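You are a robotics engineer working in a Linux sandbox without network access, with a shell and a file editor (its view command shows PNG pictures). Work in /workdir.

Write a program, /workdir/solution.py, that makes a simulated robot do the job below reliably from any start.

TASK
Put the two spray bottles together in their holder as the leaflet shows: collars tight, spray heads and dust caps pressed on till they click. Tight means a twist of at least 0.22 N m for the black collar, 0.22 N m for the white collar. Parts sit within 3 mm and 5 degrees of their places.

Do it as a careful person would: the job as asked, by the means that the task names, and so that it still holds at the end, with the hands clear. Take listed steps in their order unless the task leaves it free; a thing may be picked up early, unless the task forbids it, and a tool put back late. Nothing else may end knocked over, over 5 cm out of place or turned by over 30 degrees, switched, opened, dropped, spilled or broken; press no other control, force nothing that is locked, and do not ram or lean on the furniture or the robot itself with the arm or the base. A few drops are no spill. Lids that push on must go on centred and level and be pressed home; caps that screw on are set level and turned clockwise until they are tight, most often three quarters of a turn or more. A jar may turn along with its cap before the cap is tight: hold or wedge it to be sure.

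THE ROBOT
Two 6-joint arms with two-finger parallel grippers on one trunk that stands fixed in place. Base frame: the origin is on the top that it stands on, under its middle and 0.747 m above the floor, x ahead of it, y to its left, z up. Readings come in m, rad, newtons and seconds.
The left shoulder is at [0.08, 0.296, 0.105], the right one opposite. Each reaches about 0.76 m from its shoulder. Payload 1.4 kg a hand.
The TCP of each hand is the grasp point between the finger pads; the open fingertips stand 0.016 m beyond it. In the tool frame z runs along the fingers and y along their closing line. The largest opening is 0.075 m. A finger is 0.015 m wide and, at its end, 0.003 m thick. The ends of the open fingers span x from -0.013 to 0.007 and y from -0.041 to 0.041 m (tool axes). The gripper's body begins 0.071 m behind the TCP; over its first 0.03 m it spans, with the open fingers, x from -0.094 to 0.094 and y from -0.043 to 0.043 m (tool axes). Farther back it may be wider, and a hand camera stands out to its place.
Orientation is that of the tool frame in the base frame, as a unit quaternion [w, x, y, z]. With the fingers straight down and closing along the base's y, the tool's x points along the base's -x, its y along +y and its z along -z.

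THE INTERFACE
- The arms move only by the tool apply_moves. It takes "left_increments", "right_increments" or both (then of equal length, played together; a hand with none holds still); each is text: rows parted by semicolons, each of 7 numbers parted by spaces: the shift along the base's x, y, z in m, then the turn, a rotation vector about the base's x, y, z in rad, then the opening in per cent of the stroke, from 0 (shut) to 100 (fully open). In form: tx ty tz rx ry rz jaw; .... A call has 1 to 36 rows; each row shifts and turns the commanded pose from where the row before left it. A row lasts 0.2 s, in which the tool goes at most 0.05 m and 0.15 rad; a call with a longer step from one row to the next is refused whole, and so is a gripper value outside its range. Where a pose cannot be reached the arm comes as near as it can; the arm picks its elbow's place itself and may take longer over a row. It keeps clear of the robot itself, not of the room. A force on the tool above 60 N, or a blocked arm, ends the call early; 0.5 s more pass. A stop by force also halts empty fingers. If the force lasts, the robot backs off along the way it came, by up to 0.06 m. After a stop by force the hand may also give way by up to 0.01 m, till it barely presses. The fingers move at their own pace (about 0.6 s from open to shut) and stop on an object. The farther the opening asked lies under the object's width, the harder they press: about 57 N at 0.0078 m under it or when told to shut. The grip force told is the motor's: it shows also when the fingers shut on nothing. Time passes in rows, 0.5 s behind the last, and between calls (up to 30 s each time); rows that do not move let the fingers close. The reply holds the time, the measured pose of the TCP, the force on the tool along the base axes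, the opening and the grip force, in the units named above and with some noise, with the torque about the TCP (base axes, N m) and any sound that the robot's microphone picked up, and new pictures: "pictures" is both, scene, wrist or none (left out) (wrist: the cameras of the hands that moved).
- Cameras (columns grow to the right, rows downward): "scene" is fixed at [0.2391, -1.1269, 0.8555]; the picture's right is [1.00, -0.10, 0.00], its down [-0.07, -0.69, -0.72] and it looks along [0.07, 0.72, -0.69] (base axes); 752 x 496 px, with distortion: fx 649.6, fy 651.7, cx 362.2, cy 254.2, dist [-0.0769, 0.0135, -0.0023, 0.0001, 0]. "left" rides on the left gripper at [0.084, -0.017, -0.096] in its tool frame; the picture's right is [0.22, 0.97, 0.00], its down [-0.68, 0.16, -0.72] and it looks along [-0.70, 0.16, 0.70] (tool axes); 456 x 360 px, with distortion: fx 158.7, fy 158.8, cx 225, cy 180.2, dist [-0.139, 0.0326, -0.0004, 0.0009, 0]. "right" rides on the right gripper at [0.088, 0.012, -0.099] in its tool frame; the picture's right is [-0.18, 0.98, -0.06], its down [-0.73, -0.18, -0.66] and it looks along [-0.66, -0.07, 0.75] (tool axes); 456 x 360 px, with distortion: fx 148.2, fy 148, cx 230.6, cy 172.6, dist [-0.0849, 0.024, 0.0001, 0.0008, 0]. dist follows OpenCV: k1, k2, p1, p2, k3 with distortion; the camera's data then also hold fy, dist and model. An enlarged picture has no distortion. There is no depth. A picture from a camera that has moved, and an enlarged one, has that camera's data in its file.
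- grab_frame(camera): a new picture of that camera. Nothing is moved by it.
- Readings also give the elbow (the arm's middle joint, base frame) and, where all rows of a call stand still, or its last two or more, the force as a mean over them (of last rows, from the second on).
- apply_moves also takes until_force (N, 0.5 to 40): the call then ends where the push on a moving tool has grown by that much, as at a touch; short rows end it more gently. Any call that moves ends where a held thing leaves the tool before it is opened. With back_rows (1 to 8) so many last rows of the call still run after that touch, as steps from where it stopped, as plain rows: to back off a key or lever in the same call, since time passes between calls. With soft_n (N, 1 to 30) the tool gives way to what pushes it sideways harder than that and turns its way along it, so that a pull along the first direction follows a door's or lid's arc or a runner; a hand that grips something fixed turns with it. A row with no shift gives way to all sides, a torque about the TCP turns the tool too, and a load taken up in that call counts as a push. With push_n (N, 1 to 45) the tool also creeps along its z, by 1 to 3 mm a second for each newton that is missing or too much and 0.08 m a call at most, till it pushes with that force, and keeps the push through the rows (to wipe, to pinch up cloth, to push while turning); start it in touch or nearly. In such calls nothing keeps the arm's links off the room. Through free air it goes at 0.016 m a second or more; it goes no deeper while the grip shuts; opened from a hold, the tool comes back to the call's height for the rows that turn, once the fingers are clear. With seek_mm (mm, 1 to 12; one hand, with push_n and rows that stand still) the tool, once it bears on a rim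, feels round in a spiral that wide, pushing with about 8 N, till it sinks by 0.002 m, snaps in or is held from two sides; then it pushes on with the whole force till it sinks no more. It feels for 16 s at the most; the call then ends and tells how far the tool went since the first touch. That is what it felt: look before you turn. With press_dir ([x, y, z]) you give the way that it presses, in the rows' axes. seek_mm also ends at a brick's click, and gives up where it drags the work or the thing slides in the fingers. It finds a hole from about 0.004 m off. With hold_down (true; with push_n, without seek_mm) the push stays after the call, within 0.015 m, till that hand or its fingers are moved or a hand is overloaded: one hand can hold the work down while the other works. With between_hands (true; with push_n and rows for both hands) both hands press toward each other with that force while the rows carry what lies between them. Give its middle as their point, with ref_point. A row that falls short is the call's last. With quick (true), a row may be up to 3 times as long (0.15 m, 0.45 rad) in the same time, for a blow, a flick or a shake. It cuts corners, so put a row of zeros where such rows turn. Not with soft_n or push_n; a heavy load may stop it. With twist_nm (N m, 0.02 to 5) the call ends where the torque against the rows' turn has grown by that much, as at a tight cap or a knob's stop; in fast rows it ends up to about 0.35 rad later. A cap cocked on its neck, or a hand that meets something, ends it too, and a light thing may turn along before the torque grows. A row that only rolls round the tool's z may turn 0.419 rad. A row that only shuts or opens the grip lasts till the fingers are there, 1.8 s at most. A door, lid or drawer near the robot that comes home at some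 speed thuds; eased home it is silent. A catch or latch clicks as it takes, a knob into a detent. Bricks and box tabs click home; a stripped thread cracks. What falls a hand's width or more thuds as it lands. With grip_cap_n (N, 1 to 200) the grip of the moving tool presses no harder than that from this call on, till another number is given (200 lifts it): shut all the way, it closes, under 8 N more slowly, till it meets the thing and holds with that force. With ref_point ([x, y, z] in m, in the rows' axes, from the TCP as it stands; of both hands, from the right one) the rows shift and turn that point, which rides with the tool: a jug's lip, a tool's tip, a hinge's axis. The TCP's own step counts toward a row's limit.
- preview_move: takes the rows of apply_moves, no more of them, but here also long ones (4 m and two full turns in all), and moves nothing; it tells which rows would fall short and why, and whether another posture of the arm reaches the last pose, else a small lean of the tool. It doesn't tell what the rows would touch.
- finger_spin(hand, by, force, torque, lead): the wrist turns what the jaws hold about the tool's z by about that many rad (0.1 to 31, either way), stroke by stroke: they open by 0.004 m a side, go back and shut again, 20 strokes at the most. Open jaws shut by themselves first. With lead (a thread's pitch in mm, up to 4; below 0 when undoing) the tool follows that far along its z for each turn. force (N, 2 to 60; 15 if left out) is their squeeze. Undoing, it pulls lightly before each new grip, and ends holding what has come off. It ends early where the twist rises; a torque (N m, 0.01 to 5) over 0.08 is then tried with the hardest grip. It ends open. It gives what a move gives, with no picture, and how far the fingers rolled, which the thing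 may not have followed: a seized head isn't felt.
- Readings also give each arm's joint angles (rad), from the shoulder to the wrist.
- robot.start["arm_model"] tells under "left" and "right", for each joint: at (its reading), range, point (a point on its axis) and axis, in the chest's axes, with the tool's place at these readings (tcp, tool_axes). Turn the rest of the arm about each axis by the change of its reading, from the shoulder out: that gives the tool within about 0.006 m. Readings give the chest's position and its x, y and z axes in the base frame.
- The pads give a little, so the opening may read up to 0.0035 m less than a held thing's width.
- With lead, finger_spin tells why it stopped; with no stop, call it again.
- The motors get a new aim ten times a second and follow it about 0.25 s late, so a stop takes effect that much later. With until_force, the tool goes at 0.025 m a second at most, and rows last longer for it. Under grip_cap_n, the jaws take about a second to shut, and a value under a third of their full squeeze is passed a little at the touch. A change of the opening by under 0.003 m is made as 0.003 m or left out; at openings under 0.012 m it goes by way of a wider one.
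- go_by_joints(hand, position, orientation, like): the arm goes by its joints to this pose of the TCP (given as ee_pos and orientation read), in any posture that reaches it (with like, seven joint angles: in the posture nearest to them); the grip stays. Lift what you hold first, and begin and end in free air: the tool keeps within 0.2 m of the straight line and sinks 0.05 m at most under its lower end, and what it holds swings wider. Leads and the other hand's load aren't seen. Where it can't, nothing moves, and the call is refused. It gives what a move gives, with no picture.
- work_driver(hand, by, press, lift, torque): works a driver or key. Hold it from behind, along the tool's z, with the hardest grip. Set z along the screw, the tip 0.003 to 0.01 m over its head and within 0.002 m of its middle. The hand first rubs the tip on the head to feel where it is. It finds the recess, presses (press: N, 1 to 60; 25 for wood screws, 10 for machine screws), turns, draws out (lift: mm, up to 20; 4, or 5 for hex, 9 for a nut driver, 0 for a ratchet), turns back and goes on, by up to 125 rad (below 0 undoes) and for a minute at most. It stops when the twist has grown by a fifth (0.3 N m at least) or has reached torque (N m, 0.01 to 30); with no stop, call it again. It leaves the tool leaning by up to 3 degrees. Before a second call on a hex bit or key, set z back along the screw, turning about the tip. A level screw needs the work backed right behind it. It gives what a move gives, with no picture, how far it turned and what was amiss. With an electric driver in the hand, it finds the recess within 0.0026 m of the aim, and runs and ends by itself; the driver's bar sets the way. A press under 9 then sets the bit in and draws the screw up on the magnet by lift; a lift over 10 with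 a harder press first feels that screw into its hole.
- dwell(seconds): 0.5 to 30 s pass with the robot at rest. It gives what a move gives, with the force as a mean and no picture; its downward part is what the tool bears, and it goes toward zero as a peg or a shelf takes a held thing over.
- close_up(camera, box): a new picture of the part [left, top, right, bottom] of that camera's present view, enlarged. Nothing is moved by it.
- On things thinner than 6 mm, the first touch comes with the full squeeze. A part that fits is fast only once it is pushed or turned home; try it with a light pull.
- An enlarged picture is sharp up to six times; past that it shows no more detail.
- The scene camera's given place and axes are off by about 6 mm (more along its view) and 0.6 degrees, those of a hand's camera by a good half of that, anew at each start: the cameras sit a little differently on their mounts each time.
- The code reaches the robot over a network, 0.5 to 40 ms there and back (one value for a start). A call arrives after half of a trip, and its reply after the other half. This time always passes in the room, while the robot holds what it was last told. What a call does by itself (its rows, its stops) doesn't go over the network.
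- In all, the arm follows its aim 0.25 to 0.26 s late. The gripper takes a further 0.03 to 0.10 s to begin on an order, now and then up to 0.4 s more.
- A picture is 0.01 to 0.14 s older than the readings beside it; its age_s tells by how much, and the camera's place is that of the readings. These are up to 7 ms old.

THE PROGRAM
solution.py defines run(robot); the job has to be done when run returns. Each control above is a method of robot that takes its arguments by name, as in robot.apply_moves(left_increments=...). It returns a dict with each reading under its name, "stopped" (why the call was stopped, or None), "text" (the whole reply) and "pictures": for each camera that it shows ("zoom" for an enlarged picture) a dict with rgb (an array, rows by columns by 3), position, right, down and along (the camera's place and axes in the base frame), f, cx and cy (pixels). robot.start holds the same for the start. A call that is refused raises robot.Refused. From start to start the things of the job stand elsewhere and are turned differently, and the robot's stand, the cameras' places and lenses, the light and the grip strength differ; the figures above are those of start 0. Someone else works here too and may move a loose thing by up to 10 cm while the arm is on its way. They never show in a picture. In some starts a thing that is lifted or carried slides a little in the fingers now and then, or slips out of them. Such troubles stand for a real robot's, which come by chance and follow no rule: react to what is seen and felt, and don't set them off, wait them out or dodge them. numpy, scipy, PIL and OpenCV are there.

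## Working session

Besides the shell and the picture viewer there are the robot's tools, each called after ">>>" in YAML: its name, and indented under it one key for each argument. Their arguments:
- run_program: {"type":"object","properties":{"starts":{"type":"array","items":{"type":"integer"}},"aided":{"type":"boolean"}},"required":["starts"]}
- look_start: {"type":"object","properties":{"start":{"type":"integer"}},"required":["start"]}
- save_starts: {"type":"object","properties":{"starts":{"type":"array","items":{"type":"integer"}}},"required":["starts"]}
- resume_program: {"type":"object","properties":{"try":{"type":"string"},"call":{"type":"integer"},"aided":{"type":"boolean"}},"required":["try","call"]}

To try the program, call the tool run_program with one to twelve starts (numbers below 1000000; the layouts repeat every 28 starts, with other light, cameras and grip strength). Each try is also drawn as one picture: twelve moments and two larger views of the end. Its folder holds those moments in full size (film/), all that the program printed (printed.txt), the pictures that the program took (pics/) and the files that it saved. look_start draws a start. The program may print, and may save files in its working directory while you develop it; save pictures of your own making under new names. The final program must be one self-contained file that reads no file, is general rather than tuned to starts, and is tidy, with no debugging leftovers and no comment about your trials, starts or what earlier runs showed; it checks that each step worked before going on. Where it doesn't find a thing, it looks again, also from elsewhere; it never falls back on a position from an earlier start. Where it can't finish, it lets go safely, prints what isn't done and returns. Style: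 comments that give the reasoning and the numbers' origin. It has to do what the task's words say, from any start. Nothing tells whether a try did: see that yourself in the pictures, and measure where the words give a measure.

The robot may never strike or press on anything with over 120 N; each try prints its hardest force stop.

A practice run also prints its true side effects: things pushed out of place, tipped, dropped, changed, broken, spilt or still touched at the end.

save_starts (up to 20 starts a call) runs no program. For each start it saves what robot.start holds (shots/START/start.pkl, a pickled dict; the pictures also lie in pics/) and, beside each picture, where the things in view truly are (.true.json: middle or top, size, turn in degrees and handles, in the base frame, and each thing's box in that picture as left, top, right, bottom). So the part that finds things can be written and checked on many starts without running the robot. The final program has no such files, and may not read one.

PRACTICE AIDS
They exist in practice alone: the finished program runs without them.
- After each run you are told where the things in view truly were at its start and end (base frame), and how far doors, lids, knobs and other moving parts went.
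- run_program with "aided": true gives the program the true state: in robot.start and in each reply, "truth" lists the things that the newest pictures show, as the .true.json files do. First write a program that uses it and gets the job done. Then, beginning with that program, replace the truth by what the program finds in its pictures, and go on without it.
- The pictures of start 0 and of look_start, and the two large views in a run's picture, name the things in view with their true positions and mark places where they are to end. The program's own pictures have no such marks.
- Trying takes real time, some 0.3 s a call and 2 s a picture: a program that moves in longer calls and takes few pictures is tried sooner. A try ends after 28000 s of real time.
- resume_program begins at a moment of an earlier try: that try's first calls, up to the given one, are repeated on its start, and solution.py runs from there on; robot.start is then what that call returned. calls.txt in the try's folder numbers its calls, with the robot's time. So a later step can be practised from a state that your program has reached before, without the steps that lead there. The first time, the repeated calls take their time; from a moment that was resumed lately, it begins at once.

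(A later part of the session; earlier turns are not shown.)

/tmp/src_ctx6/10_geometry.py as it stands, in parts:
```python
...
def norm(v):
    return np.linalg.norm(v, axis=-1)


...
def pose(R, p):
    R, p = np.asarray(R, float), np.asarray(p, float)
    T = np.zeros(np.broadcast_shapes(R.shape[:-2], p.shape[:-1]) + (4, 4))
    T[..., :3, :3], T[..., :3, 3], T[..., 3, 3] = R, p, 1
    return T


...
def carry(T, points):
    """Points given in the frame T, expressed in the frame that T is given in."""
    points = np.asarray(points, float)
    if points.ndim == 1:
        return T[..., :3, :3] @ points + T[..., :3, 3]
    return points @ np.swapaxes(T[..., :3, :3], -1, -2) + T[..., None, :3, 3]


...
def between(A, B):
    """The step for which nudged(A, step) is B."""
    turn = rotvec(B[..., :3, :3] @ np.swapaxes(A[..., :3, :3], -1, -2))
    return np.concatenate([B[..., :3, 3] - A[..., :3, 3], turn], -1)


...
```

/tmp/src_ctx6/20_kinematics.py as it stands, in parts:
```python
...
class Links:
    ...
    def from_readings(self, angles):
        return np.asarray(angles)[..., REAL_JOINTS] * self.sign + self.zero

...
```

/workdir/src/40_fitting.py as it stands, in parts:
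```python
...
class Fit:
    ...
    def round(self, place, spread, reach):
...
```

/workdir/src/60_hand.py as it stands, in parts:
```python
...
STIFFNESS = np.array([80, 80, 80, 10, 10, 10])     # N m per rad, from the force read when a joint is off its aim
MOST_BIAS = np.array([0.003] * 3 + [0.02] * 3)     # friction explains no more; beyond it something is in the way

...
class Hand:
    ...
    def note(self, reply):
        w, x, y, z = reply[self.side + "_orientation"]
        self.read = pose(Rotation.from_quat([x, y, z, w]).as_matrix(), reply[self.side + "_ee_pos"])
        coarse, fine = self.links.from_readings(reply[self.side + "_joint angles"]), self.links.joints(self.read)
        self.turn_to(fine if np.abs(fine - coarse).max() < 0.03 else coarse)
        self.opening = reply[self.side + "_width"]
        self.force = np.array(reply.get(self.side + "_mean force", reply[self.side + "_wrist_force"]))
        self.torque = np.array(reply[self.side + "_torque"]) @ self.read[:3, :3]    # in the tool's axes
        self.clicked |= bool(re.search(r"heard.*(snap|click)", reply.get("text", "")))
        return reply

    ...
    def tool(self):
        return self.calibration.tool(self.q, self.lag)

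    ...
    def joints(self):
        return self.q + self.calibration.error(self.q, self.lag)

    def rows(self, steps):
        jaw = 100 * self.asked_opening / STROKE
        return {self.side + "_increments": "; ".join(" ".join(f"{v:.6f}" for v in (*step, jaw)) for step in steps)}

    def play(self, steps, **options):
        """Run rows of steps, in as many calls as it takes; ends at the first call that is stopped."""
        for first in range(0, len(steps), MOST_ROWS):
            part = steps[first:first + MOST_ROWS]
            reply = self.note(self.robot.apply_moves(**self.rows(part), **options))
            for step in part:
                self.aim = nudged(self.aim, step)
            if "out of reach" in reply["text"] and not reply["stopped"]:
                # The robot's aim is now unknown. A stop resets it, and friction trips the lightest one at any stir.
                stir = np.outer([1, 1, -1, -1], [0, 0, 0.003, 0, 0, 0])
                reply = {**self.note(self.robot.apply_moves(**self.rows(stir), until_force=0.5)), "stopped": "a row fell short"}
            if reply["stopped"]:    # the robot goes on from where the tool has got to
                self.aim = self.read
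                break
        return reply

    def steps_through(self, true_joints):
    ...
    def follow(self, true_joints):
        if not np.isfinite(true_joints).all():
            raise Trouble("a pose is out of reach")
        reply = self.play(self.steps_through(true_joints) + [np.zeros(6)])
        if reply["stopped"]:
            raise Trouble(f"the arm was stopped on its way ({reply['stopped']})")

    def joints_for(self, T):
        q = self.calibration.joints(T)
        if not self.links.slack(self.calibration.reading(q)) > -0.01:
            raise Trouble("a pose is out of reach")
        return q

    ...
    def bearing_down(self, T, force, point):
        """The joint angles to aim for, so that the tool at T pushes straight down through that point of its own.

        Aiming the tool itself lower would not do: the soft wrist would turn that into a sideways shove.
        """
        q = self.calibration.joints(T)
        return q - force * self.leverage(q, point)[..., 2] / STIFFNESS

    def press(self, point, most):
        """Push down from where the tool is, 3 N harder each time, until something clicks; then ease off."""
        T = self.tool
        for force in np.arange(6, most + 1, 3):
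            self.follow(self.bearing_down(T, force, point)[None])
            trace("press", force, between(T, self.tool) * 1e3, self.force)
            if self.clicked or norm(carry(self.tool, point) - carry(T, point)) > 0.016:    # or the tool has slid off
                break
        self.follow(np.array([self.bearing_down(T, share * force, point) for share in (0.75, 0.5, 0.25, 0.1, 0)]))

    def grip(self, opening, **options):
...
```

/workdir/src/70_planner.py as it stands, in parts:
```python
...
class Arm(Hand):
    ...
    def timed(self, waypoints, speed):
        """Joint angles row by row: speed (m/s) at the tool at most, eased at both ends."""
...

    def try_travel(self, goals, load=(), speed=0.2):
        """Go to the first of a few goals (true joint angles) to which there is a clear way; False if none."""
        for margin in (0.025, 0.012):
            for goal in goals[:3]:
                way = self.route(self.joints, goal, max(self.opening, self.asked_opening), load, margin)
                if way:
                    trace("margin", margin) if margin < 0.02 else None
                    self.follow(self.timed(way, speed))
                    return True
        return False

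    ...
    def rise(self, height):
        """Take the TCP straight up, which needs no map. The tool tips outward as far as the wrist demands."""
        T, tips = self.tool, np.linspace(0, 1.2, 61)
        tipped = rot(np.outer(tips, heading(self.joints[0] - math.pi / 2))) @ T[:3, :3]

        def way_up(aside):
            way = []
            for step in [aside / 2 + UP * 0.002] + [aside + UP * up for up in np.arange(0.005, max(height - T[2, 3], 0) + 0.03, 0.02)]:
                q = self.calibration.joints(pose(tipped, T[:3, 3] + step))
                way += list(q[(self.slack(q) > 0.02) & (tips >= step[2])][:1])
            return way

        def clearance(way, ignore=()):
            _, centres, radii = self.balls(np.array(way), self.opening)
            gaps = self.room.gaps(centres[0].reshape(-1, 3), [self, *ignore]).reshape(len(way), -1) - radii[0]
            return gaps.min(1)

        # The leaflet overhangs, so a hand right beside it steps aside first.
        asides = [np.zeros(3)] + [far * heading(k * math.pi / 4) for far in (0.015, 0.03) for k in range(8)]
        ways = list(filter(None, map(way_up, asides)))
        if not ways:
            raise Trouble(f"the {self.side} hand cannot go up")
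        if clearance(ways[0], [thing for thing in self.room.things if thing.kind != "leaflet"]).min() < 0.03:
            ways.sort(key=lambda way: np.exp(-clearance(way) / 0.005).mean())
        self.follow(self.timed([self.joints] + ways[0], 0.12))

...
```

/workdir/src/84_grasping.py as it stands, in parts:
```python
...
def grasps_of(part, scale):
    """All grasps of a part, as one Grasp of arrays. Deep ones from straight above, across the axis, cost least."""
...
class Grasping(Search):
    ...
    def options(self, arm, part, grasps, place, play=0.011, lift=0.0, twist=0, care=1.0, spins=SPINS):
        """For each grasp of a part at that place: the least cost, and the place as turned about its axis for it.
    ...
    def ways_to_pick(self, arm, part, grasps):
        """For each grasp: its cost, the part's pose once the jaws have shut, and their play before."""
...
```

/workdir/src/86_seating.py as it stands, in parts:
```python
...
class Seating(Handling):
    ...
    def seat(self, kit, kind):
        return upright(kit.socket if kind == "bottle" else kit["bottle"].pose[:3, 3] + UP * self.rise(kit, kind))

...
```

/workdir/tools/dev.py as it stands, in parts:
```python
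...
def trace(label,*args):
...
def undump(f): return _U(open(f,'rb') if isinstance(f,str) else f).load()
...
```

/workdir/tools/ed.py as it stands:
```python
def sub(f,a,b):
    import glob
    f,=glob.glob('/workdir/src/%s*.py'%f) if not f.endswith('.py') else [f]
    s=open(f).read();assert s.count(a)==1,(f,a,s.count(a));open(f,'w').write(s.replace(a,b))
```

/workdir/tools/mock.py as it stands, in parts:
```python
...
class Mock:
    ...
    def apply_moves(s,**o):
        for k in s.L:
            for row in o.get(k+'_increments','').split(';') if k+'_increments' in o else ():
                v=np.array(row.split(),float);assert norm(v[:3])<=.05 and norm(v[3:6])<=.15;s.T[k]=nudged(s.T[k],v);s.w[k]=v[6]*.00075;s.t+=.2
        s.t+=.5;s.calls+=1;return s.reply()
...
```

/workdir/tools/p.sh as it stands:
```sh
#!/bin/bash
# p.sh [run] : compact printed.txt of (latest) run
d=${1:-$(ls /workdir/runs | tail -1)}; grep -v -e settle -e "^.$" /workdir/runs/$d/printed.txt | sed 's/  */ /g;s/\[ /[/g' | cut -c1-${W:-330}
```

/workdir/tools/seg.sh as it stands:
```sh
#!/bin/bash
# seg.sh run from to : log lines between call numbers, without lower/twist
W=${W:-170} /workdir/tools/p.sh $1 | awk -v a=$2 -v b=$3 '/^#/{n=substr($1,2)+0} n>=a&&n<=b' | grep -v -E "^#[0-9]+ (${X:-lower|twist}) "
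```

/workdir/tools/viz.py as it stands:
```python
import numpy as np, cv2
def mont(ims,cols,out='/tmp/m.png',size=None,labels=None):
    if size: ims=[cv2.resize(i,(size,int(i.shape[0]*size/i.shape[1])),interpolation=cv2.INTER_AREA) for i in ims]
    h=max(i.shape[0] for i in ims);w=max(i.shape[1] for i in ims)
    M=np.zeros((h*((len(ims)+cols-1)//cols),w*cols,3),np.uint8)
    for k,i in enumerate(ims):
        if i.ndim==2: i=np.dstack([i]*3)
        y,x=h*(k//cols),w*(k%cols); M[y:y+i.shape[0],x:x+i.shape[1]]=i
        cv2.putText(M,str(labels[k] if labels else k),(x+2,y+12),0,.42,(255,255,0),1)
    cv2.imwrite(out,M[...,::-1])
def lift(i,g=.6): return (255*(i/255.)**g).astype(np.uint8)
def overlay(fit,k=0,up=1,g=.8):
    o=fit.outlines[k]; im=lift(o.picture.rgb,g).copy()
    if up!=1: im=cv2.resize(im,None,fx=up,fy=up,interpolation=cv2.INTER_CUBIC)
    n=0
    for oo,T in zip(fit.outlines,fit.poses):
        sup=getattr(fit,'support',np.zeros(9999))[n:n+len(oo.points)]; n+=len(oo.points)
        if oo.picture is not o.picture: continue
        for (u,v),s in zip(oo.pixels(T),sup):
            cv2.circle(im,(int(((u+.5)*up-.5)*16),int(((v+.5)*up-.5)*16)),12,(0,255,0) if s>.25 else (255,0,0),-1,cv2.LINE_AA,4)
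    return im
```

```bash
cd /workdir
cat tools/ed.py; python - <<'E'
exec(open('/workdir/tools/ed.py').read())
sub('60','''            if "out of reach" in reply["text"] and not reply["stopped"]:
                # The robot's aim is now unknown. A stop resets it, and friction trips the lightest one at any stir.
                stir = np.outer([1, 1, -1, -1], [0, 0, 0.003, 0, 0, 0])
                reply = {**self.note(self.robot.apply_moves(**self.rows(stir), until_force=0.5)), "stopped": "a row fell short"}
            if reply["stopped"]:    # the robot goes on from where the tool has got to
                self.aim = self.read
                break
        return reply
''','''            if reply["stopped"] or "out of reach" in reply["text"]:
                self.renew_aim()
                return {**reply, "stopped": reply["stopped"] or "a row fell short"}
        return reply

    def renew_aim(self):
        """Rows only shift the robot's aim, and a stop leaves that unknown. So name it outright: where the tool is."""
        self.aim, quaternion = self.read, np.roll(Rotation.from_matrix(self.read[:3, :3]).as_quat(), 1)
        trace("renew")
        with suppress(self.robot.Refused):
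            self.note(self.robot.go_by_joints(hand=self.side, position=self.aim[:3, 3].tolist(),
                                              orientation=quaternion.tolist(), like=self.angles))
''')
sub('60','''        coarse, fine = self.links.from_readings(reply[self.side + "_joint angles"]), self.links.joints(self.read)
''','''        self.angles = [float(angle) for angle in reply[self.side + "_joint angles"]]
        coarse, fine = self.links.from_readings(self.angles), self.links.joints(self.read)
''')
sub('60','''        T = self.tool
        for force in np.arange(6, most + 1, 3):
            self.follow(self.bearing_down(T, force, point)[None])
            trace("press", force, between(T, self.tool) * 1e3, self.force)
            if self.clicked or norm(carry(self.tool, point) - carry(T, point)) > 0.016:    # or the tool has slid off
                break
        self.follow(np.array([self.bearing_down(T, share * force, point) for share in (0.75, 0.5, 0.25, 0.1, 0)]))
''','''        T, rest = self.tool, self.joints_for(self.tool)
        give = self.bearing_down(T, 1, point) - rest
        with suppress(Trouble):    # a stop takes the push off by itself
            for force in np.arange(6, min(most, MOST_GIVE / np.abs(give).max()) + 1, 3):
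                self.follow((rest + force * give)[None])
                trace("press", force, between(T, self.tool) * 1e3, self.force)
                if self.clicked or norm(carry(self.tool, point) - carry(T, point)) > 0.016:    # or the tool has slid off
                    break
            self.follow(rest + np.outer([0.75, 0.5, 0.25, 0.1], force * give))
        self.follow(rest[None])
''')
sub('60','''MOST_BIAS =''','''MOST_GIVE = 0.36                                   # rad; with a joint much farther off its aim the arm counts as blocked
MOST_BIAS =''')
sub('70','''    def try_travel(''','''    def sweep(self, waypoints, speed):
        if (np.abs(between(self.aim, self.read)) > 2 * MOST_BIAS).any():    # in free air the tool should be at its aim
            self.renew_aim()
        self.follow(self.timed(waypoints, speed))

    def try_travel(''')
sub('70','self.follow(self.timed(way, speed))','self.sweep(way, speed)')
sub('70','self.follow(self.timed([self.joints] + ways[0], 0.12))','self.sweep([self.joints] + ways[0], 0.12)')
E
grep -n "timed(\|\.aim" src/*.py | grep -v "^src/60"; grep -h "press\|blocked" runs/035_start166/printed.txt | sed -n 5,22p | cut -c1-120; cat src/88_screwing.py
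```

```text
def sub(f,a,b):
    import glob
    f,=glob.glob('/workdir/src/%s*.py'%f) if not f.endswith('.py') else [f]
    s=open(f).read();assert s.count(a)==1,(f,a,s.count(a));open(f,'w').write(s.replace(a,b))
src/70_planner.py:190:    def timed(self, waypoints, speed):
src/70_planner.py:202:        if (np.abs(between(self.aim, self.read)) > 2 * MOST_BIAS).any():    # in free air the tool should be at its aim
src/70_planner.py:204:        self.follow(self.timed(waypoints, speed))
src/88_screwing.py:189:            helper.follow(helper.timed([helper.joints, *way_in[::-1]], 0.08))
#855 press 6 [-1.42  0.56 -1.77  3.72  8.25 -0.67] [-0.8 -0.1  5.9]
#856 press 9 [-1.7   0.63 -2.27  3.71  8.23  0.21] [-1.3  0.4  8.9]
#857 press 12 [-2.03  0.91 -2.66  2.48 12.66  1.93] [ 0.4  0.6 12. ]
#858 press 15 [-3.29  0.99 -4.04  3.05 20.82  1.82] [-0.4 -0.1 13.6]
#859 press 18 [-3.76  0.88 -6.7   3.05 33.42  1.24] [ 0.1  0.4 16.6]
#860 press 21 [-4.17  0.8  -7.59  2.47 37.82  1.83] [-0.2 -0.2 20. ]
#861 press 24 [-5.76  1.41 -9.48  4.3  41.64  2.09] [-0.3 -0.9 20.3]
#862 press 27 [ -6.22   1.51 -10.07   4.86  46.     2.45] [ 0.2 -0.1 24.2]
#863 press 30 [ -6.5    1.54 -10.56   4.82  47.89   3.22] [ 0.   0.8 27. ]
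#864 press 33 [ -6.98   1.55 -10.94   5.39  54.18   2.26] [-0.2  0.7 29.7]
#865 press 36 [ -7.14   1.71 -11.23   6.15  56.15   2.46] [ 0.7  0.5 31.9]
#866 press 39 [ -7.6    1.52 -11.94   4.2   56.07   4.23] [ 0.7  1.4 34.1]
#867    >> apply_moves stops so far: 1 | stopped in row 2 (right hand): the arm was blocked; the commanded pose is now t
white head: the arm was stopped on its way (stopped in row 2 (right hand): the arm was blocked; the commanded pose is no
# ---------------------------------------------------------------------------------------------
# Screwing a collar tight. A bottle turns freely in its socket, and the other arm cannot reach it
# there. So the worker starts the thread and lifts the bottle by its collar; between the arms the
# helper takes it from below and turns it, and the worker puts it back.
# ---------------------------------------------------------------------------------------------

TIGHT = 0.22           # N m, from the task
OVERLAP = 0.026        # how far the helper's fingertips reach up the bottle
HELPER_STANDOFF = 0.07
ROLL = 1.3             # rad to either side of the roll joint's middle, which has 2.06
FIRST_TURN = 6         # steps of bearing; a sixth of a turn of thread bears the bottle


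def firmest(twists):
    """The greatest twist that two readings in a row bear out."""
    return max([(a + b) / 2 for a, b in zip(twists, twists[1:])], default=0.0)


def tight_enough(twists):
    """Half as much again as is asked; or 0.9 rad past snug, for by then the collar only turns between the pads."""
    return firmest(twists) > 1.5 * TIGHT or len(twists) > 18


class Screwing(Seating):
    def turn_on(self, kit):
        """Turn the held collar clockwise as far as the arm can. A push of 10 N keeps the bottle from turning along."""
        arm, point, turns = self.worker, carry(self.grip, UP * HOLDS["collar"].height), BEARINGS[:2 * FIRST_TURN + 1]
        centre = carry(arm.tool, point)
        tools = upright(centre - np.outer(turns, UP * LEAD), -turns) @ shifted(arm.tool, -centre)
        able = np.isfinite(self.awkwardness(arm, self.held, tools, self.width + 0.008, HOLDS["bottle"].lift, 0.1).cumsum())
        if able.sum() < 4:
            raise Trouble(f"the arm has no room to turn the {self.held.name}")
        trace("thread", able.sum())
        tools = tools[able]
        stations = [(tools[0], 3), (tools[0], 7)] + [(T, 10) for T in (tools[0], *tools, tools[-1])] + [(tools[-1], 5), (tools[-1], 0)]
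        arm.follow(np.array([arm.bearing_down(T, force, point) for T, force in stations]))
        kit.turned = turns[able][-1]

    def lift_by_collar(self, kit):
        """Raise the held collar. If the bottle comes along, it counts as the held part from then on."""
        bottle = kit["bottle"]
        self.worker.grip(0, grip_cap_n=200)
        self.landing = self.worker.tool
        if not self.has_caught(kit, HOLDS["bottle"].lift):
            kit.turned, bottle.shape = 0.0, self.shapes["bottle"]
            return False
        self.measure_held()
        self.held, self.grip = bottle, self.grip @ upright(-UP * self.rise(kit, "collar"))
        self.landing = bottle.pose = kit["pump"].pose = None
        self.done.discard(bottle)
        self.note_turn(kit, DEG)
        return True

    def note_turn(self, kit, angle):
        """The held bottle has been screwed that much farther into its collar."""
        before = self.rise(kit, "collar")
        kit.turned = min(kit.turned + angle, THREAD)
        self.grip = self.grip @ upright(UP * (before - self.rise(kit, "collar")))
        self.held.shape = closed_bottle(self.scale, self.rise(kit, "collar") / self.scale / MM)

    def start_thread(self, kit):
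        """Get the bottle to hang from its collar in the worker's hand."""
        collar = kit["collar"]
        if collar is not self.held and (kit.turned or kit.lies_under(collar.pose) and self.is_seated(kit, "collar")):
            collar.pose = self.seat(kit, "collar")
            pick = self.plan(collar, collar.pose)
            if pick is None:
                raise Trouble(f"the fingers cannot get at the {collar.name}")
            self.seize(collar, pick)
            if self.lift_by_collar(kit):
                return
        elif collar is not self.held:
            self.fetch(collar, self.seat(kit, "collar"), FIRST_TURN)
        for _ in range(3):
            self.insert(kit, FIRST_TURN)
            self.turn_on(kit)
            if self.lift_by_collar(kit):
                return
        raise Trouble(f"the {collar.name} does not take the thread")

    def helper_poses(self, bottle, rolls, standoff=0.0):
        """The helper's tool on the axis of a bottle at that pose, for angles of its roll joint."""
        T = bottle @ upright(UP * (OVERLAP - FINGERTIP - standoff))
        level = unit(np.cross(UP, T[..., :3, 2]))
        return pose(np.stack([np.cross(level, T[..., :3, 2]), level, T[..., :3, 2]], -1), T[..., :3, 3]) @ upright([0, 0, 0], rolls)

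    def meeting_cost(self, places):
        """For poses of the held bottle: low is good, as is room for both arms. Above 10 if they cannot meet there."""
        worker, helper = self.worker, self.helper
        stations = [(worker, places @ inverse(self.grip), 0.06, self.load())]
        stations += [(helper, self.helper_poses(places, roll, standoff), 0.14, ())    # more slack, as it may be uncalibrated
                     for roll, standoff in ((0, HELPER_STANDOFF), (ROLL, 0), (-ROLL, 0), (0, 0), (ROLL / 2, 0), (-ROLL / 2, 0))]
        joints = [arm.calibration.joints(tools) for arm, tools, _, _ in stations]
        spare = np.min([arm.slack(q) - least for (arm, _, least, _), q in zip(stations, joints)], 0)
        gap, able = np.full(len(places), -0.1), np.flatnonzero(spare > 0)[:1000]
        gap[able] = np.min([arm.ball_gaps(q[able], STROKE, load, [worker]).min(-1)
                            for (arm, _, _, load), q in zip(stations, joints)], 0) - 0.025
        return 3 * places[:, 2, 3] + np.maximum(0.15 - spare, 0) + 8 * np.maximum(0.025 - gap, 0) + 10 * (gap < 0)

    def present(self):
        """Hold the bottle out, about level, between the arms. The best of many random poses are varied to find better ones."""
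        towards = math.copysign(math.pi / 2, self.worker.links.foot[1])
        # x, y, z, then the axis' bearing and slope, and the turn about it.
        best, spread = np.array([[0.27, 0, 0.31, towards, math.pi / 2, 0]]), np.array([0.14, 0.15, 0.19, 0.5, 0.4, math.pi])
        for shrink in (1, 0.3, 0.2, 0.1):
            tried = np.vstack([best, self.random.choice(best, 10000) + shrink * self.random.uniform(-spread, spread, (10000, 6))])
            places = pose(about(2, tried[:, 3]) @ about(1, tried[:, 4]) @ about(2, tried[:, 5]), tried[:, :3])
            cost = self.meeting_cost(places)
            order = np.argsort(cost)[:30]
            best = tried[order]
        trace("present", cost[order[[0, -1]]], best[0])
        goals = self.worker.calibration.joints(places[order] @ inverse(self.grip))[cost[order] < 10]
        if not self.worker.try_travel(goals[::10], self.load(), 0.15):
            raise Trouble("there is no room for the hands to meet")

    def sight_presented(self, guess, reach):
        """Where the helper's camera sees the bottle. Its readings are off, but by the same wherever it goes nearby."""
        shape, picture = self.held.shape, self.helper.look(surround(self.held.shape, guess, reach))
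        if picture is None:
            raise Trouble(f"the {self.helper.side} camera does not face the {self.held.name}")
        expected = inverse(picture.eye) @ guess
        middle = carry(expected, shape.middle)
        guesses = [pose(expected[:3, :3] @ rot([a, b, 0]), middle) @ upright(-shape.middle) for a in (-3 * reach, 0, 3 * reach) for b in (-3 * reach, 0, 3 * reach)]
        fit = best_fit(Fit([(picture, shape, [])], lambda x: [nudged(T, x)], [reach] * 3 + [4 * reach] * 3, reaches=(14, 10, 7, 4, 2.5))
                       for _, T in likely_places(picture, shape, guesses, [], reach, 4))
        trace("presented", fit, fit and between(guess, picture.eye @ fit.poses[0]) * 1e3)
        if not fit or fit.score < 0.25:
            raise Trouble(f"the {self.helper.side} camera does not see the {self.held.name}")
        return picture.eye @ fit.poses[0]

    def roll_helper(self, seen, start, end):
        helper = self.helper
        rolls = np.linspace(start, end, 2 + int(abs(end - start) / 0.13))
        helper.follow(np.array([helper.joints_for(T) for T in self.helper_poses(seen, rolls)]))

    def stroke(self, seen, twists):
        """Turn the bottle through the helper's range, or until it is tight. Returns the roll at the end.

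        twists gathers the readings from the moment that the collar is snug; the thread alone takes 0.05 N m.
        """
        worker, helper, roll = self.worker, self.helper, -ROLL
        while roll < ROLL - 0.01 and not tight_enough(twists):
            roll += 0.05 if twists else 0.26
            reply = helper.line(nudged(self.helper_poses(seen, roll, -(roll + ROLL) * LEAD), helper.bias))
            worker.note(reply)
            if reply["stopped"]:
                raise Trouble(f"the turn was stopped ({reply['stopped']})")
            # Friction adds to the driving arm's reading what it takes from the other's, so the mean is fair.
            twist = (worker.torque @ self.grip[:3, 2] - helper.torque[2]) / 2
            trace("twist", roll, twist, worker.torque @ self.grip[:3, 2], worker.force, worker.opening * 1e3)
            if max(twists[-4:] + [twist]) > 0.13:
                twists.append(twist)
            elif firmest(twists) < TIGHT:
                twists.clear()
        return roll

    def tighten(self, kit):
        """With the helper, screw the held bottle into its collar; True if it has got tight."""
        helper, bottle, twists, roll = self.helper, self.held, [], 0.0
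        self.present()
        self.measure_held()
        bottle.pose = seen = self.held_pose    # on the map for as long as the helper has to keep clear of it
        was_held_at = carry(self.grip, UP * self.rise(kit, "collar"))
        helper.asked_opening = STROKE
        helper.travel(helper.calibration.joints(self.helper_poses(seen, 0, HELPER_STANDOFF)))
        way_in = [helper.joints]
        try:
            for reach, standoff in ((0.04, 0.045), (0.012, 0)):
                seen = self.sight_presented(seen, reach)
                helper.settle(self.helper_poses(seen, 0, standoff), 0.002)
                way_in.append(helper.joints)
            for _ in range(9):
                self.roll_helper(seen, roll, -ROLL)
                roll, seen = -ROLL, self.sight_presented(seen, 0.008)
                helper.settle(self.helper_poses(seen, roll), 0.0012)
                helper.grip(0, grip_cap_n=200)
                roll = self.stroke(seen, twists)
                self.note_turn(kit, THREAD if firmest(twists) > TIGHT else roll + ROLL)
                helper.grip(STROKE)
                self.measure_held()
                # A collar that has crept far between the pads had better be put back and taken anew.
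                if tight_enough(twists) or norm(carry(self.grip, UP * self.rise(kit, "collar")) - was_held_at) > 0.006:
                    break
        finally:
            helper.grip(STROKE)
            with suppress(Trouble):
                if roll:
                    self.roll_helper(seen, roll, 0)
            helper.follow(helper.timed([helper.joints, *way_in[::-1]], 0.08))
            self.park(helper)
            bottle.pose = None
        print(f"{kit['collar'].name}: turned with {firmest(twists):.2f} N m")
        return firmest(twists) > TIGHT + 0.03    # the readings' noise
```

```bash
cd /workdir && tools/seg.sh 035_start141 284 400 | cut -c1-190 | head -60
```

```text
#284 see white pump [f59 s0.71 sh0.58 su0.1] [-0.8 0.45 -0.25 -0.64] [163.48 196.71 99.94]
CHECKPOINT collar0_284 284 real 341
#286 see black collar [f60 s0.62 sh1.00 su0.2] [-1.37 3.71 -0.42 -0.05] [f61 s0.37 sh1.00 su2.8] [-1.56 3.77 -5.62 2.39] [283.79 -45.59 -2.03]
#286 lead 0.249
black collar: no grasp takes the black collar to its place
#286 TROUBLE TRUE [0.291, -0.036, 0.008] z[-0.002, 0.018] yaw -143 tilt 0
#289 see amber bottle [f62 s0.33 sh0.54 su1.2] [2.62 2.38 -2.48 0.6 ] [180.75 264.37 5.68]
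#290 see black pump [f63 s0.58 sh0.49 su0.9] [-4.56 -0.7 1.71 0.9 ] [176.19 263.67 99.41]
#291 see blue bottle [f64 s0.35 sh0.56 su0.7] [1.54 -0.53 -1.44 -0.29] [166.57 196.11 6.71]
#292 see white pump [f65 s0.69 sh0.19 su0.6] [-2.93 0.76 1.1 -0.08] [163.64 196.87 99.84]
CHECKPOINT collar0_292 292 real 370
#294 see black collar [f66 s0.65 sh1.00 su0.0] [-0.3 -0.02 -0.05 -0.43] [f67 s0.38 sh1.00 su2.5] [-0.61 -0.06 -5.07 2.12] [283.49 -45.61 -2.08]
#294 lead 0.272
#294 plan black collar left goal 71 tilt 0 w 0.028 costs [0.26 0.24 0.15 7.65] play 0.012
#296 see black collar [f68 s0.61 sh1.00 su0.4] [-0.41 -1.57 0.42 -0.5 ] [283.08 -47.17 -1.66]
#303 see black collar [f69 s0.56 sh1.00 su0.1] [0.11 -0.22 -0.1 0.21] [283.19 -47.39 -1.76]
#308 held black collar [f70 s0.57 sh0.85 su0.8] [-0.16 0.38 -0.37 2.05 -0.14 -0. ] w 27.500
#311 held black collar [f71 s0.51 sh0.85 su0.5] [0.13 -0.04 -0.24 -1.72 -1.44 -0.01] w 27.500
#327 see black collar [f72 s0.55 sh1.00 su0.1] [-0.24 -1.5 0. -0.7 ] [f73 s0.40 sh1.00 su2.3] [0.06 -1.46 -4.68 2.12] [182.87 373.31 0. ]
#327 lead 0.150
#327 plan black collar left goal 67 tilt -30 w 0.028 costs [0.29 0.25 0.41 7.7 ] play 0.012
#329 see black collar [f74 s0.37 sh1.00 su0.2] [-1.1 1.12 0.18 -0.38] [181.77 374.43 0.18]
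#333 see black collar [f75 s0.37 sh1.00 su0.3] [-0.02 0.11 0.27 -0.45] [181.75 374.54 0.45]
#341 held black collar [f76 s0.35 sh0.90 su1.7] [-0.65 0.21 -0.44 -3.06 -41.83 -1.82] w 27.800
#344 held black collar [f77 s0.49 sh0.89 su2.3] [1.22 -0.07 0.58 -1.21 17.27 -0.86] w 27.300
#361 see black collar [f78 s0.12 sh1.00 su0.9] [-4.71 -1.29 -1.75 -63.99] [f79 s0.11 sh1.00 su1.1] [-8.98 -1.87 -2.06 -112.86] [243.57 0.91 11.98]
#383 scan 0 ['black collar']
```

```bash
cd /workdir && cat tools/lib.py; cat > /tmp/a.py <<'E'
exec(open('/workdir/tools/lib.py').read())
for run,ck,k in(('035_start141','collar0_284',0),('035_start141','collar0_284',1),('035_start164','collar1_750',1),('035_start164','collar1_706',1),('035_start164','collar0_497',0)):
    job=undump('runs/%s/ck_%s.pkl'%(run,ck)); kit=job.kits[k]; part=kit['collar']
    if part.pose is None: print('no pose'); continue
    g=grasps_of(part,job.scale); tilt=np.round(np.arctan2(g.tool[:,0,2],-g.tool[:,2,2])/DEG).astype(int)
    print(run,k,'socket',kit.socket,'part',part.pose[:3,3],'worker',job.worker.side,[(a.side,a.joints.round(2)) for a in job.room.arms])
    for arm in job.room.arms:
        c=job.ways_to_pick(arm,part,g)[0]; print(' pick',arm.side,{int(t):round(float(c[tilt==t].min()),1) for t in np.unique(tilt[np.isfinite(c)])})
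        for tw in(0,3,6):
            c=job.options(arm,part,g,job.seat(kit,'collar'),lift=HOLDS['collar'].lift,twist=tw)[0]
            print('  seat',arm.side,tw,{int(t):round(float(c[tilt==t].min()),1) for t in np.unique(tilt[np.isfinite(c)])})
E
python /tmp/a.py
```

```text
import glob,sys,pickle,time,json
sys.path.insert(0,'/workdir/tools')
for _f in sorted(glob.glob('/workdir/src/[0-9]*.py')): exec(compile(open(_f).read(),_f,'exec'))
exec(open('/workdir/tools/dev.py').read()); _D.save=False
from viz import mont,lift,overlay
np.set_printoptions(precision=3,suppress=True,linewidth=200)
def truth_of(n):
    T={}
    for f in glob.glob(f'/workdir/shots/{n}/pics/*.true.json'):
        for t in json.load(open(f))['things']: T[t['name']]=t
    return T
def start_of(n): return pickle.load(open(f'/workdir/shots/{n}/start.pkl','rb'))
SHOTS=list(range(32))+[56,57,84,85]
def load_survey(path):
    d=undump(path);S=d[0] if isinstance(d,tuple) else d
    for a in S.room.arms:
        o=a.calibration
        if 'skew' not in o.value: o.value['skew']=np.zeros(1)
    return d
035_start141 0 socket [0.178 0.262 0.008] part [ 0.285 -0.049 -0.002] worker left [('left', array([-0.78, -0.73,  2.17,  1.28,  1.55, -0.08])), ('right', array([ 0.  , -0.  ,  1.19,  1.44,  1.41, -0.05]))]
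 pick left {-30: 0.4, -25: 0.4, -20: 0.3, -15: 0.3, -10: 0.3, -5: 0.3, 0: 0.2, 5: 0.2, 10: 0.2, 15: 0.2, 20: 0.2, 25: 0.2}
  seat left 0 {5: 0.5, 10: 0.4, 15: 0.3, 20: 0.3, 25: 0.2, 30: 0.3, 35: 0.5, 40: 0.8}
  seat left 3 {5: 0.5, 10: 0.4, 15: 0.4, 20: 0.4, 25: 0.4}
  seat left 6 {}
 pick right {-30: 0.4, -25: 0.3, -20: 0.3, -15: 0.3, -10: 0.3, -5: 0.3, 0: 0.3, 5: 0.2, 10: 0.2, 15: 0.2, 20: 0.2, 25: 0.2}
  seat right 0 {-65: 1.3, -60: 1.1, -55: 1.1, 40: 0.2, 45: 0.1, 50: 0.1, 55: 0.1, 60: 0.1, 65: 0.1, 70: 0.1, 75: 0.2, 80: 0.2}
  seat right 3 {40: 0.3, 45: 0.1, 50: 0.1, 55: 0.1, 60: 0.2, 65: 0.2}
  seat right 6 {45: 0.2, 50: 0.2, 55: 0.2}
035_start141 1 socket [0.165 0.197 0.008] part [0.034 0.155 0.001] worker left [('left', array([-0.78, -0.73,  2.17,  1.28,  1.55, -0.08])), ('right', array([ 0.  , -0.  ,  1.19,  1.44,  1.41, -0.05]))]
 pick left {-35: 0.3, -30: 0.2, -25: 0.2, -20: 0.2, -15: 0.2, -10: 0.2, -5: 0.2, 0: 0.2, 5: 0.2, 10: 0.2, 15: 0.2, 20: 0.2, 25: 0.3, 30: 0.3, 35: 0.4, 40: 0.5, 45: 0.7}
  seat left 0 {0: 0.5, 5: 0.4, 10: 0.3, 15: 0.2, 20: 0.1, 25: 0.1, 30: 0.2, 35: 0.2, 40: 0.5, 45: 0.7}
  seat left 3 {0: 0.5, 5: 0.4, 10: 0.3, 15: 0.3, 20: 0.2, 25: 0.2, 30: 0.3}
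  seat left 6 {0: 0.6, 5: 0.4, 10: 0.3, 15: 0.3, 20: 0.3}
 pick right {-5: 0.3, 0: 0.2, 5: 0.2, 10: 0.2, 15: 0.2, 20: 0.2, 25: 0.2, 30: 0.3, 35: 0.4, 40: 0.4, 45: 0.5}
  seat right 0 {-70: 1.2, -65: 1.0, -60: 0.8, -55: 0.7, -50: 0.6, -45: 0.6, -40: 0.5, -35: 0.5, -30: 0.6, -25: 0.7, -20: 0.9, 25: 0.4, 30: 0.1, 35: 0.1, 40: 0.1, 45: 0.1, 50: 0.1, 55: 0.2, 60: 0.2, 65: 0.2, 70: 0.2, 75: 0.2, 80: 0.2, 85: 0.3}
  seat right 3 {25: 0.4, 30: 0.1, 35: 0.1, 40: 0.1, 45: 0.1, 50: 0.2, 55: 0.3, 60: 0.3, 65: 0.4, 70: 0.4}
  seat right 6 {30: 0.2, 35: 0.1, 40: 0.1, 45: 0.1, 50: 0.4}
035_start164 1 socket [ 0.127 -0.243  0.008] part [0.15  0.027 0.   ] worker left [('left', array([-1.01, -0.09,  1.8 ,  1.04,  1.39, -0.32])), ('right', array([0.3 , 0.03, 1.16, 0.54, 1.53, 0.18]))]
 pick left {-35: 0.4, -30: 0.3, -25: 0.3, -20: 0.2, -15: 0.2, -10: 0.2, -5: 0.2, 0: 0.2, 5: 0.2, 10: 0.2, 15: 0.2, 20: 0.2, 25: 0.2, 30: 0.2, 35: 0.2, 40: 0.3, 45: 0.4}
  seat left 0 {-60: 1.3, -55: 1.3, 45: 0.7, 50: 0.4, 55: 0.3, 60: 0.2, 65: 0.1, 70: 0.1, 75: 0.1, 80: 0.2}
  seat left 3 {50: 0.5, 55: 0.4, 60: 0.2, 65: 0.2}
  seat left 6 {}
 pick right {-35: 0.4, -30: 0.3, -25: 0.3, -20: 0.3, -15: 0.2, -10: 0.2, -5: 0.2, 0: 0.2, 5: 0.2, 10: 0.2, 15: 0.2, 20: 0.2, 25: 0.2, 30: 0.2, 35: 0.2, 40: 0.2, 45: 0.2}
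  seat right 0 {10: 0.6, 15: 0.6, 20: 0.6}
  seat right 3 {}
  seat right 6 {}
035_start164 1 socket [ 0.127 -0.243  0.008] part [-0.058 -0.513 -0.001] worker right [('left', array([-0.12,  0.02,  1.58,  0.37,  1.6 , -0.15])), ('right', array([ 0.97, -0.38,  2.05,  1.4 ,  1.56,  0.1 ]))]
 pick left {}
  seat left 0 {-65: 1.4, -60: 1.3, -35: 0.9, 35: 0.2, 40: 0.1, 45: 0.1, 50: 0.1, 55: 0.1, 60: 0.1, 65: 0.1, 70: 0.1, 75: 0.1, 80: 0.2}
  seat left 3 {35: 0.2, 40: 0.1, 45: 0.1, 50: 0.1, 55: 0.1, 60: 0.1, 65: 0.2}
  seat left 6 {35: 0.3, 40: 0.2, 45: 0.1, 50: 0.2, 55: 0.2, 60: 0.2}
 pick right {-35: 0.5, -30: 0.4, -25: 0.3, -20: 0.3, -15: 0.3, -10: 0.3, -5: 0.3, 0: 0.3, 5: 0.3, 10: 0.3, 15: 0.2, 20: 0.2, 25: 0.2, 30: 0.2, 35: 0.2}
  seat right 0 {10: 0.6, 15: 0.6, 20: 0.5}
  seat right 3 {}
  seat right 6 {}
035_start164 0 socket [ 0.136 -0.177  0.008] part [ 0.065 -0.6   -0.002] worker left [('left', array([-1.36,  0.26,  2.18, -0.72,  1.78,  0.03])), ('right', array([ 0.46,  0.09,  1.54,  0.67,  1.61, -0.18]))]
 pick left {}
  seat left 0 {-75: 1.4, -70: 1.2, -65: 1.0, -60: 0.9, -45: 0.7, -40: 0.6, -35: 0.6, -30: 0.7, -25: 0.6, -20: 0.9, 25: 0.4, 30: 0.2, 35: 0.1, 40: 0.1, 45: 0.1, 50: 0.1, 55: 0.1, 60: 0.1, 65: 0.1, 70: 0.1, 75: 0.1, 80: 0.1, 85: 0.1}
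  seat left 3 {30: 0.2, 35: 0.1, 40: 0.1, 45: 0.1, 50: 0.1, 55: 0.1, 60: 0.1, 65: 0.1, 70: 0.1, 75: 0.1, 80: 0.2, 85: 0.3}
  seat left 6 {35: 0.2, 40: 0.1, 45: 0.1, 50: 0.2, 55: 0.2, 60: 0.3, 65: 0.3, 70: 0.2, 75: 0.3, 80: 0.3, 85: 0.6}
 pick right {-25: 0.4, -20: 0.4, -15: 0.4, -10: 0.4, -5: 0.4, 0: 0.4, 20: 0.2}
  seat right 0 {-5: 0.5, 0: 0.4, 5: 0.3, 10: 0.2, 15: 0.2, 20: 0.1, 25: 0.1, 30: 0.2, 35: 0.2, 40: 0.3, 45: 0.7}
  seat right 3 {-5: 0.5, 0: 0.4, 5: 0.3, 10: 0.3, 15: 0.3, 20: 0.2, 25: 0.2, 30: 0.4, 35: 0.5}
  seat right 6 {-5: 0.5, 0: 0.5, 5: 0.4, 10: 0.3, 15: 0.4}
```

```bash
cd /workdir && cat src/80_survey.py
```

```text
# ---------------------------------------------------------------------------------------------
# The survey: the holder, the leaflet and the arms' calibration.
# ---------------------------------------------------------------------------------------------

TALLEST_PART = 0.12    # the pumps in their rack


class Survey:
    def __init__(self, robot):
        self.robot, self.room, self.random = robot, Room(), np.random.default_rng(0)
        self.worker, self.helper = (Arm(robot, side, self.room) for side in ("left", "right"))
        self.scene = Picture(robot.start["pictures"]["scene"])
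        self.room.widen(self.scene.eye[:3, 3])
        self.shapes = self.usual_shapes = make_shapes(1.0)
        self.holder, self.leaflet = self.add("holder"), self.add("leaflet")
        self.holder_pictures = []

    def add(self, name):
        self.room.things.append(Thing(name, self.shapes.get(name.split()[-1])))
        return self.room.things[-1]

    def arms_by_distance(self, point):
        return sorted(self.room.arms, key=lambda arm: norm(arm.links.foot - point))

    def scene_look(self, points):
        picture = close_up(self.robot, "scene", self.scene, carry(inverse(self.scene.eye), points))
        return picture and self.room.locate(picture, picture.told)

    def place_leaflet(self, pictures, least):
        place, scale, evidence = find_leaflet(pictures, self.random)
        trace("leaflet", evidence, place[:2, 3], scale)
        if evidence > least:
            self.leaflet.shape, self.leaflet.pose = Leaflet(scale), place
        elif self.room.unseen > Leaflet.HEIGHT:
            self.leaflet.pose = None

    def view(self, arm, target, near, far):
        """Bring the arm's camera to see the target; False if it cannot get there."""
        q, _ = arm.viewpoints(target, near, far, 0.015)
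        return arm.try_travel(sorted(q, key=lambda q: norm(q - arm.joints) + self.random.uniform()))

    def fit_holder(self, picture, guess, turns, reach):
        """The holder, at its usual size, in all six degrees of freedom; None if the picture does not show it."""
        if picture is None:
            return None
        shape, expected = self.usual_shapes["holder"], inverse(picture.eye) @ guess
        blockers = self.room.blockers(picture, [self.holder])
        guesses = [pose(expected[:3, :3] @ about(2, turn), expected[:3, 3] * far) for turn in turns for far in (0.94, 1, 1.06)]
        fit = best_fit(Fit([(picture, shape, blockers)], lambda x: [nudged(T, x)], [0.03] * 3 + [0.1] * 3, reaches=(14, 10, 7, 4, 2.5))
                       for _, T in likely_places(picture, shape, guesses, blockers, reach, 4))
        trace("holder", fit)
        return fit if fit and fit.score > 0.5 and fit.share > 0.4 else None

    def spot_holder(self, picture, look):
        for spot in wooden_spots(picture, 0.02, [], [0.2, 0], 0.7):
            region = spot + box_corners((-0.1, 0.1), (-0.1, 0.1), (0,))
            fit = self.fit_holder(look(region), upright(spot * [1, 1, 0]), np.arange(18) * math.pi / 18, 0.04)
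            if fit:
                T = picture.eye @ fit.poses[0]
                return upright(T[:3, 3] * [1, 1, 0], math.atan2(T[1, 0], T[0, 0]))
        return None

    def find_holder(self):
        """With the scene camera if it can see the holder, else from above with the hand cameras."""
        room = self.room
        self.place_leaflet([room.locate(self.scene, self.scene.told)], 1.2)
        for arm in room.arms:
            arm.rise(room.unseen + 0.04)
        self.scene = room.locate(Picture(self.robot.grab_frame(camera="scene")["pictures"]["scene"]), self.scene.told)
        self.place_leaflet([self.scene], 1.2)
        self.holder.pose = self.spot_holder(self.scene, self.scene_look)
        targets = [carry(self.leaflet.pose, [0, -0.22, 0])] * 2 if self.leaflet.pose is not None else []
        targets += [arm.links.foot + [ahead, aside, 0] for ahead, aside in ((0.25, 0), (0.2, 0.15), (0.2, -0.15)) for arm in room.arms]
        for target in targets:
            arm = self.arms_by_distance(target)[0]
            if self.holder.pose is None and self.view(arm, target, 0.4, 0.65):
                self.holder.pose = self.spot_holder(arm.glance(), arm.look)
        if self.holder.pose is None:
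            raise Trouble("the holder is nowhere to be seen")
        self.worker, self.helper = self.arms_by_distance(self.holder.middle)
        room.widen(self.holder.middle, 0.3)    # the kit and the leaflet lie round the holder

    def sight_holder(self, arm, views, near, far):
        """Measure the arm against the holder from postures as unlike each other as may be."""
        calibration, tried = arm.calibration, [view[0] for view in arm.calibration.hand_views]
        for _ in range(2 * views + 2):
            count = len(calibration.hand_views)
            if count >= views:
                return
            q, eyes = arm.viewpoints(self.holder.middle, near, far, 0.02 if self.room.unseen else 0.035)
            q = q[self.room.in_sight(self.holder, self.holder.middle, eyes)]
            novelty = norm((q[:, None] - tried) * [1.5, 1.5, 1.5, 1, 1, 0.5]).min(1) if tried else 0
            if not arm.try_travel(q[np.argsort(0.3 * norm(q - arm.joints) - novelty)]):
                continue
            tried.append(arm.q)
            reach = 0.07 if count == 0 else 0.04 if count < 3 else 0.02
            picture = arm.look(surround(self.holder.shape, self.holder.pose, 0.7 * reach))
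            fit = self.fit_holder(picture, self.holder.pose, (-1.5 * reach, 0, 1.5 * reach), reach)
            if fit:
                calibration.hand_views.append((arm.q, arm.lag, fit.poses[0], Calibration.weight(fit, 0.2 * MM, 0.001)))
                calibration.solve()
                self.holder_pictures.append((picture, fit.poses[0]))
                beside = carry(fit.poses[0], heading(np.arange(40) * math.pi / 20) * [0.125, 0.085, 0])
                colours = np.log(sample(picture.smooth, picture.project(beside)) + 4)
                arm.table_warmths += list(colours[picture.sees(beside) & (np.ptp(colours, axis=1) < GREY)] @ [1, 0, -1])
                if arm is self.worker:
                    self.holder.pose = calibration.holder
        if len(calibration.hand_views) < 0.6 * views:
            raise Trouble(f"the {arm.side} camera does not get to see the holder")

    def sight_fingers(self, arm):
        """Measure where the camera sits against the fingers, at three openings."""
        views = []
        for opening in (0.02, 0.045, STROKE):
            arm.grip(opening)
            span = opening / 2 + 0.012
            picture = arm.look(carry(arm.tool, box_corners((-0.012, 0.015), (-span, span), (-0.02, 0.02))))
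            picture.masks = []
            views.append((picture, Fingers(arm.opening), []))
        fit = best_fit(Fit(views, lambda x: [nudged(T, x)] * 3, [0.006] * 3 + [0.01] * 3, reaches=(14, 10, 6, 4, 2.5))
                       for _, T in likely_places(*views[0][:2], [inverse(arm.calibration.mount)], [], 0.012, 2))
        trace("fingers", fit, between(inverse(arm.calibration.mount), fit.poses[0]) * 1e3)
        if fit.score > 0.4:
            arm.calibration.finger_views.append((fit.poses[0], Calibration.weight(fit, 0.15 * MM, 0.01)))
            arm.calibration.solve()

    def sight_leaflet(self, sightings, target):
        """Add a view of the target to the sightings, and place the leaflet by all of them."""
        arm = self.worker
        if self.view(arm, target if self.leaflet.pose is None else self.leaflet.middle - UP * 0.06, 0.4, 0.65):
            sightings.append((arm.glance(), arm.q, arm.lag))
        for picture, q, lag in sightings:
            picture.eye = arm.calibration.tool(q, lag) @ arm.calibration.mount
        self.place_leaflet([self.scene] + [picture for picture, _, _ in sightings], 2.2)

    def calibrate_worker(self):
        """First from above the leaflet's height; once the leaflet is measured, also from lower down."""
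        arm, room, sightings = self.worker, self.room, []
        arm.calibration = Calibration(arm.links, arm.calibration.told_mount, self.holder.pose)
        self.sight_holder(arm, 3, 0.35, 0.6)
        for x, y in ((0, 0.3), (0, -0.3), (0.3, 0), (-0.3, 0)) * 2:
            if self.leaflet.pose is None or len(sightings) < 2:
                self.sight_leaflet(sightings, carry(self.holder.pose, [x, y, 0.1]))
        if self.leaflet.pose is None:
            raise Trouble("the leaflet is nowhere to be seen")
        room.widen(carry(self.leaflet.pose, self.leaflet.shape.corners))
        ring = self.holder.middle + 0.45 * heading(np.arange(24) * math.pi / 12)
        room.widen(ring[carry(inverse(self.leaflet.pose), ring)[:, 1] < 0])    # the work place, before the leaflet
        room.widen(arm.links.foot - [0.1, 0, 0], 0.22)    # the robot stands at the table's open side
        room.unseen = TALLEST_PART
        for views in (4, 7, 10):
            self.sight_fingers(arm)
            self.sight_holder(arm, views, 0.18, 0.38)
        self.sight_leaflet(sightings, None)
        self.scale = arm.calibration.scale
        self.shapes = make_shapes(self.scale)
        self.holder.shape = self.shapes["holder"]
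        # The other arm takes the holder as measured here, so that both share one table frame.
        self.helper.calibration = Calibration(self.helper.links, self.helper.calibration.told_mount, self.holder.pose,
                                              holder=([0] * 3, [1e-5] * 3), scale=([self.scale], [1e-5]))

    def park(self, arm):
        """Fold an arm up, as far as may be from where the other one works."""
        q = self.random.uniform([-2.4, -0.6, 1.0, 0.3, 1.4, -0.2], [2.4, 0.1, 2.0, 1.45, 1.7, 0.2], (600, 6))
        q = q[(arm.slack(q) > 0.05) & (arm.ball_gaps(q, arm.opening).min(-1) > 0.03) & (arm.links.tool(q)[:, 2, 3] > 0.2)]
        other = next(other for other in self.room.arms if other is not arm)
        centres = np.concatenate(arm.balls(q, arm.opening)[1], -2) * [1, 1, 0]
        work = [thing.middle for thing in self.room.placed() if thing.kind in self.shapes]
        apart = np.minimum(np.min([rod_distance(centres, other.links.foot, place) for place in work], 0), 0.25).mean(-1)
        if not arm.try_travel(q[np.argsort(0.01 * norm(q - arm.joints) - apart)]):
            raise Trouble(f"the {arm.side} arm cannot get out of the way")

    def employ(self, arm):
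        """Let this arm be the one that works; the first time, it has to be measured."""
        if arm is self.worker:
            return
        self.park(self.worker)
        if len(arm.calibration.hand_views) < 6:
            for views, far in ((3, 0.55), (6, 0.45), (9, 0.4)):
                self.sight_fingers(arm)
                self.sight_holder(arm, views, 0.45 * far, far)
        self.worker, self.helper = arm, self.worker
```

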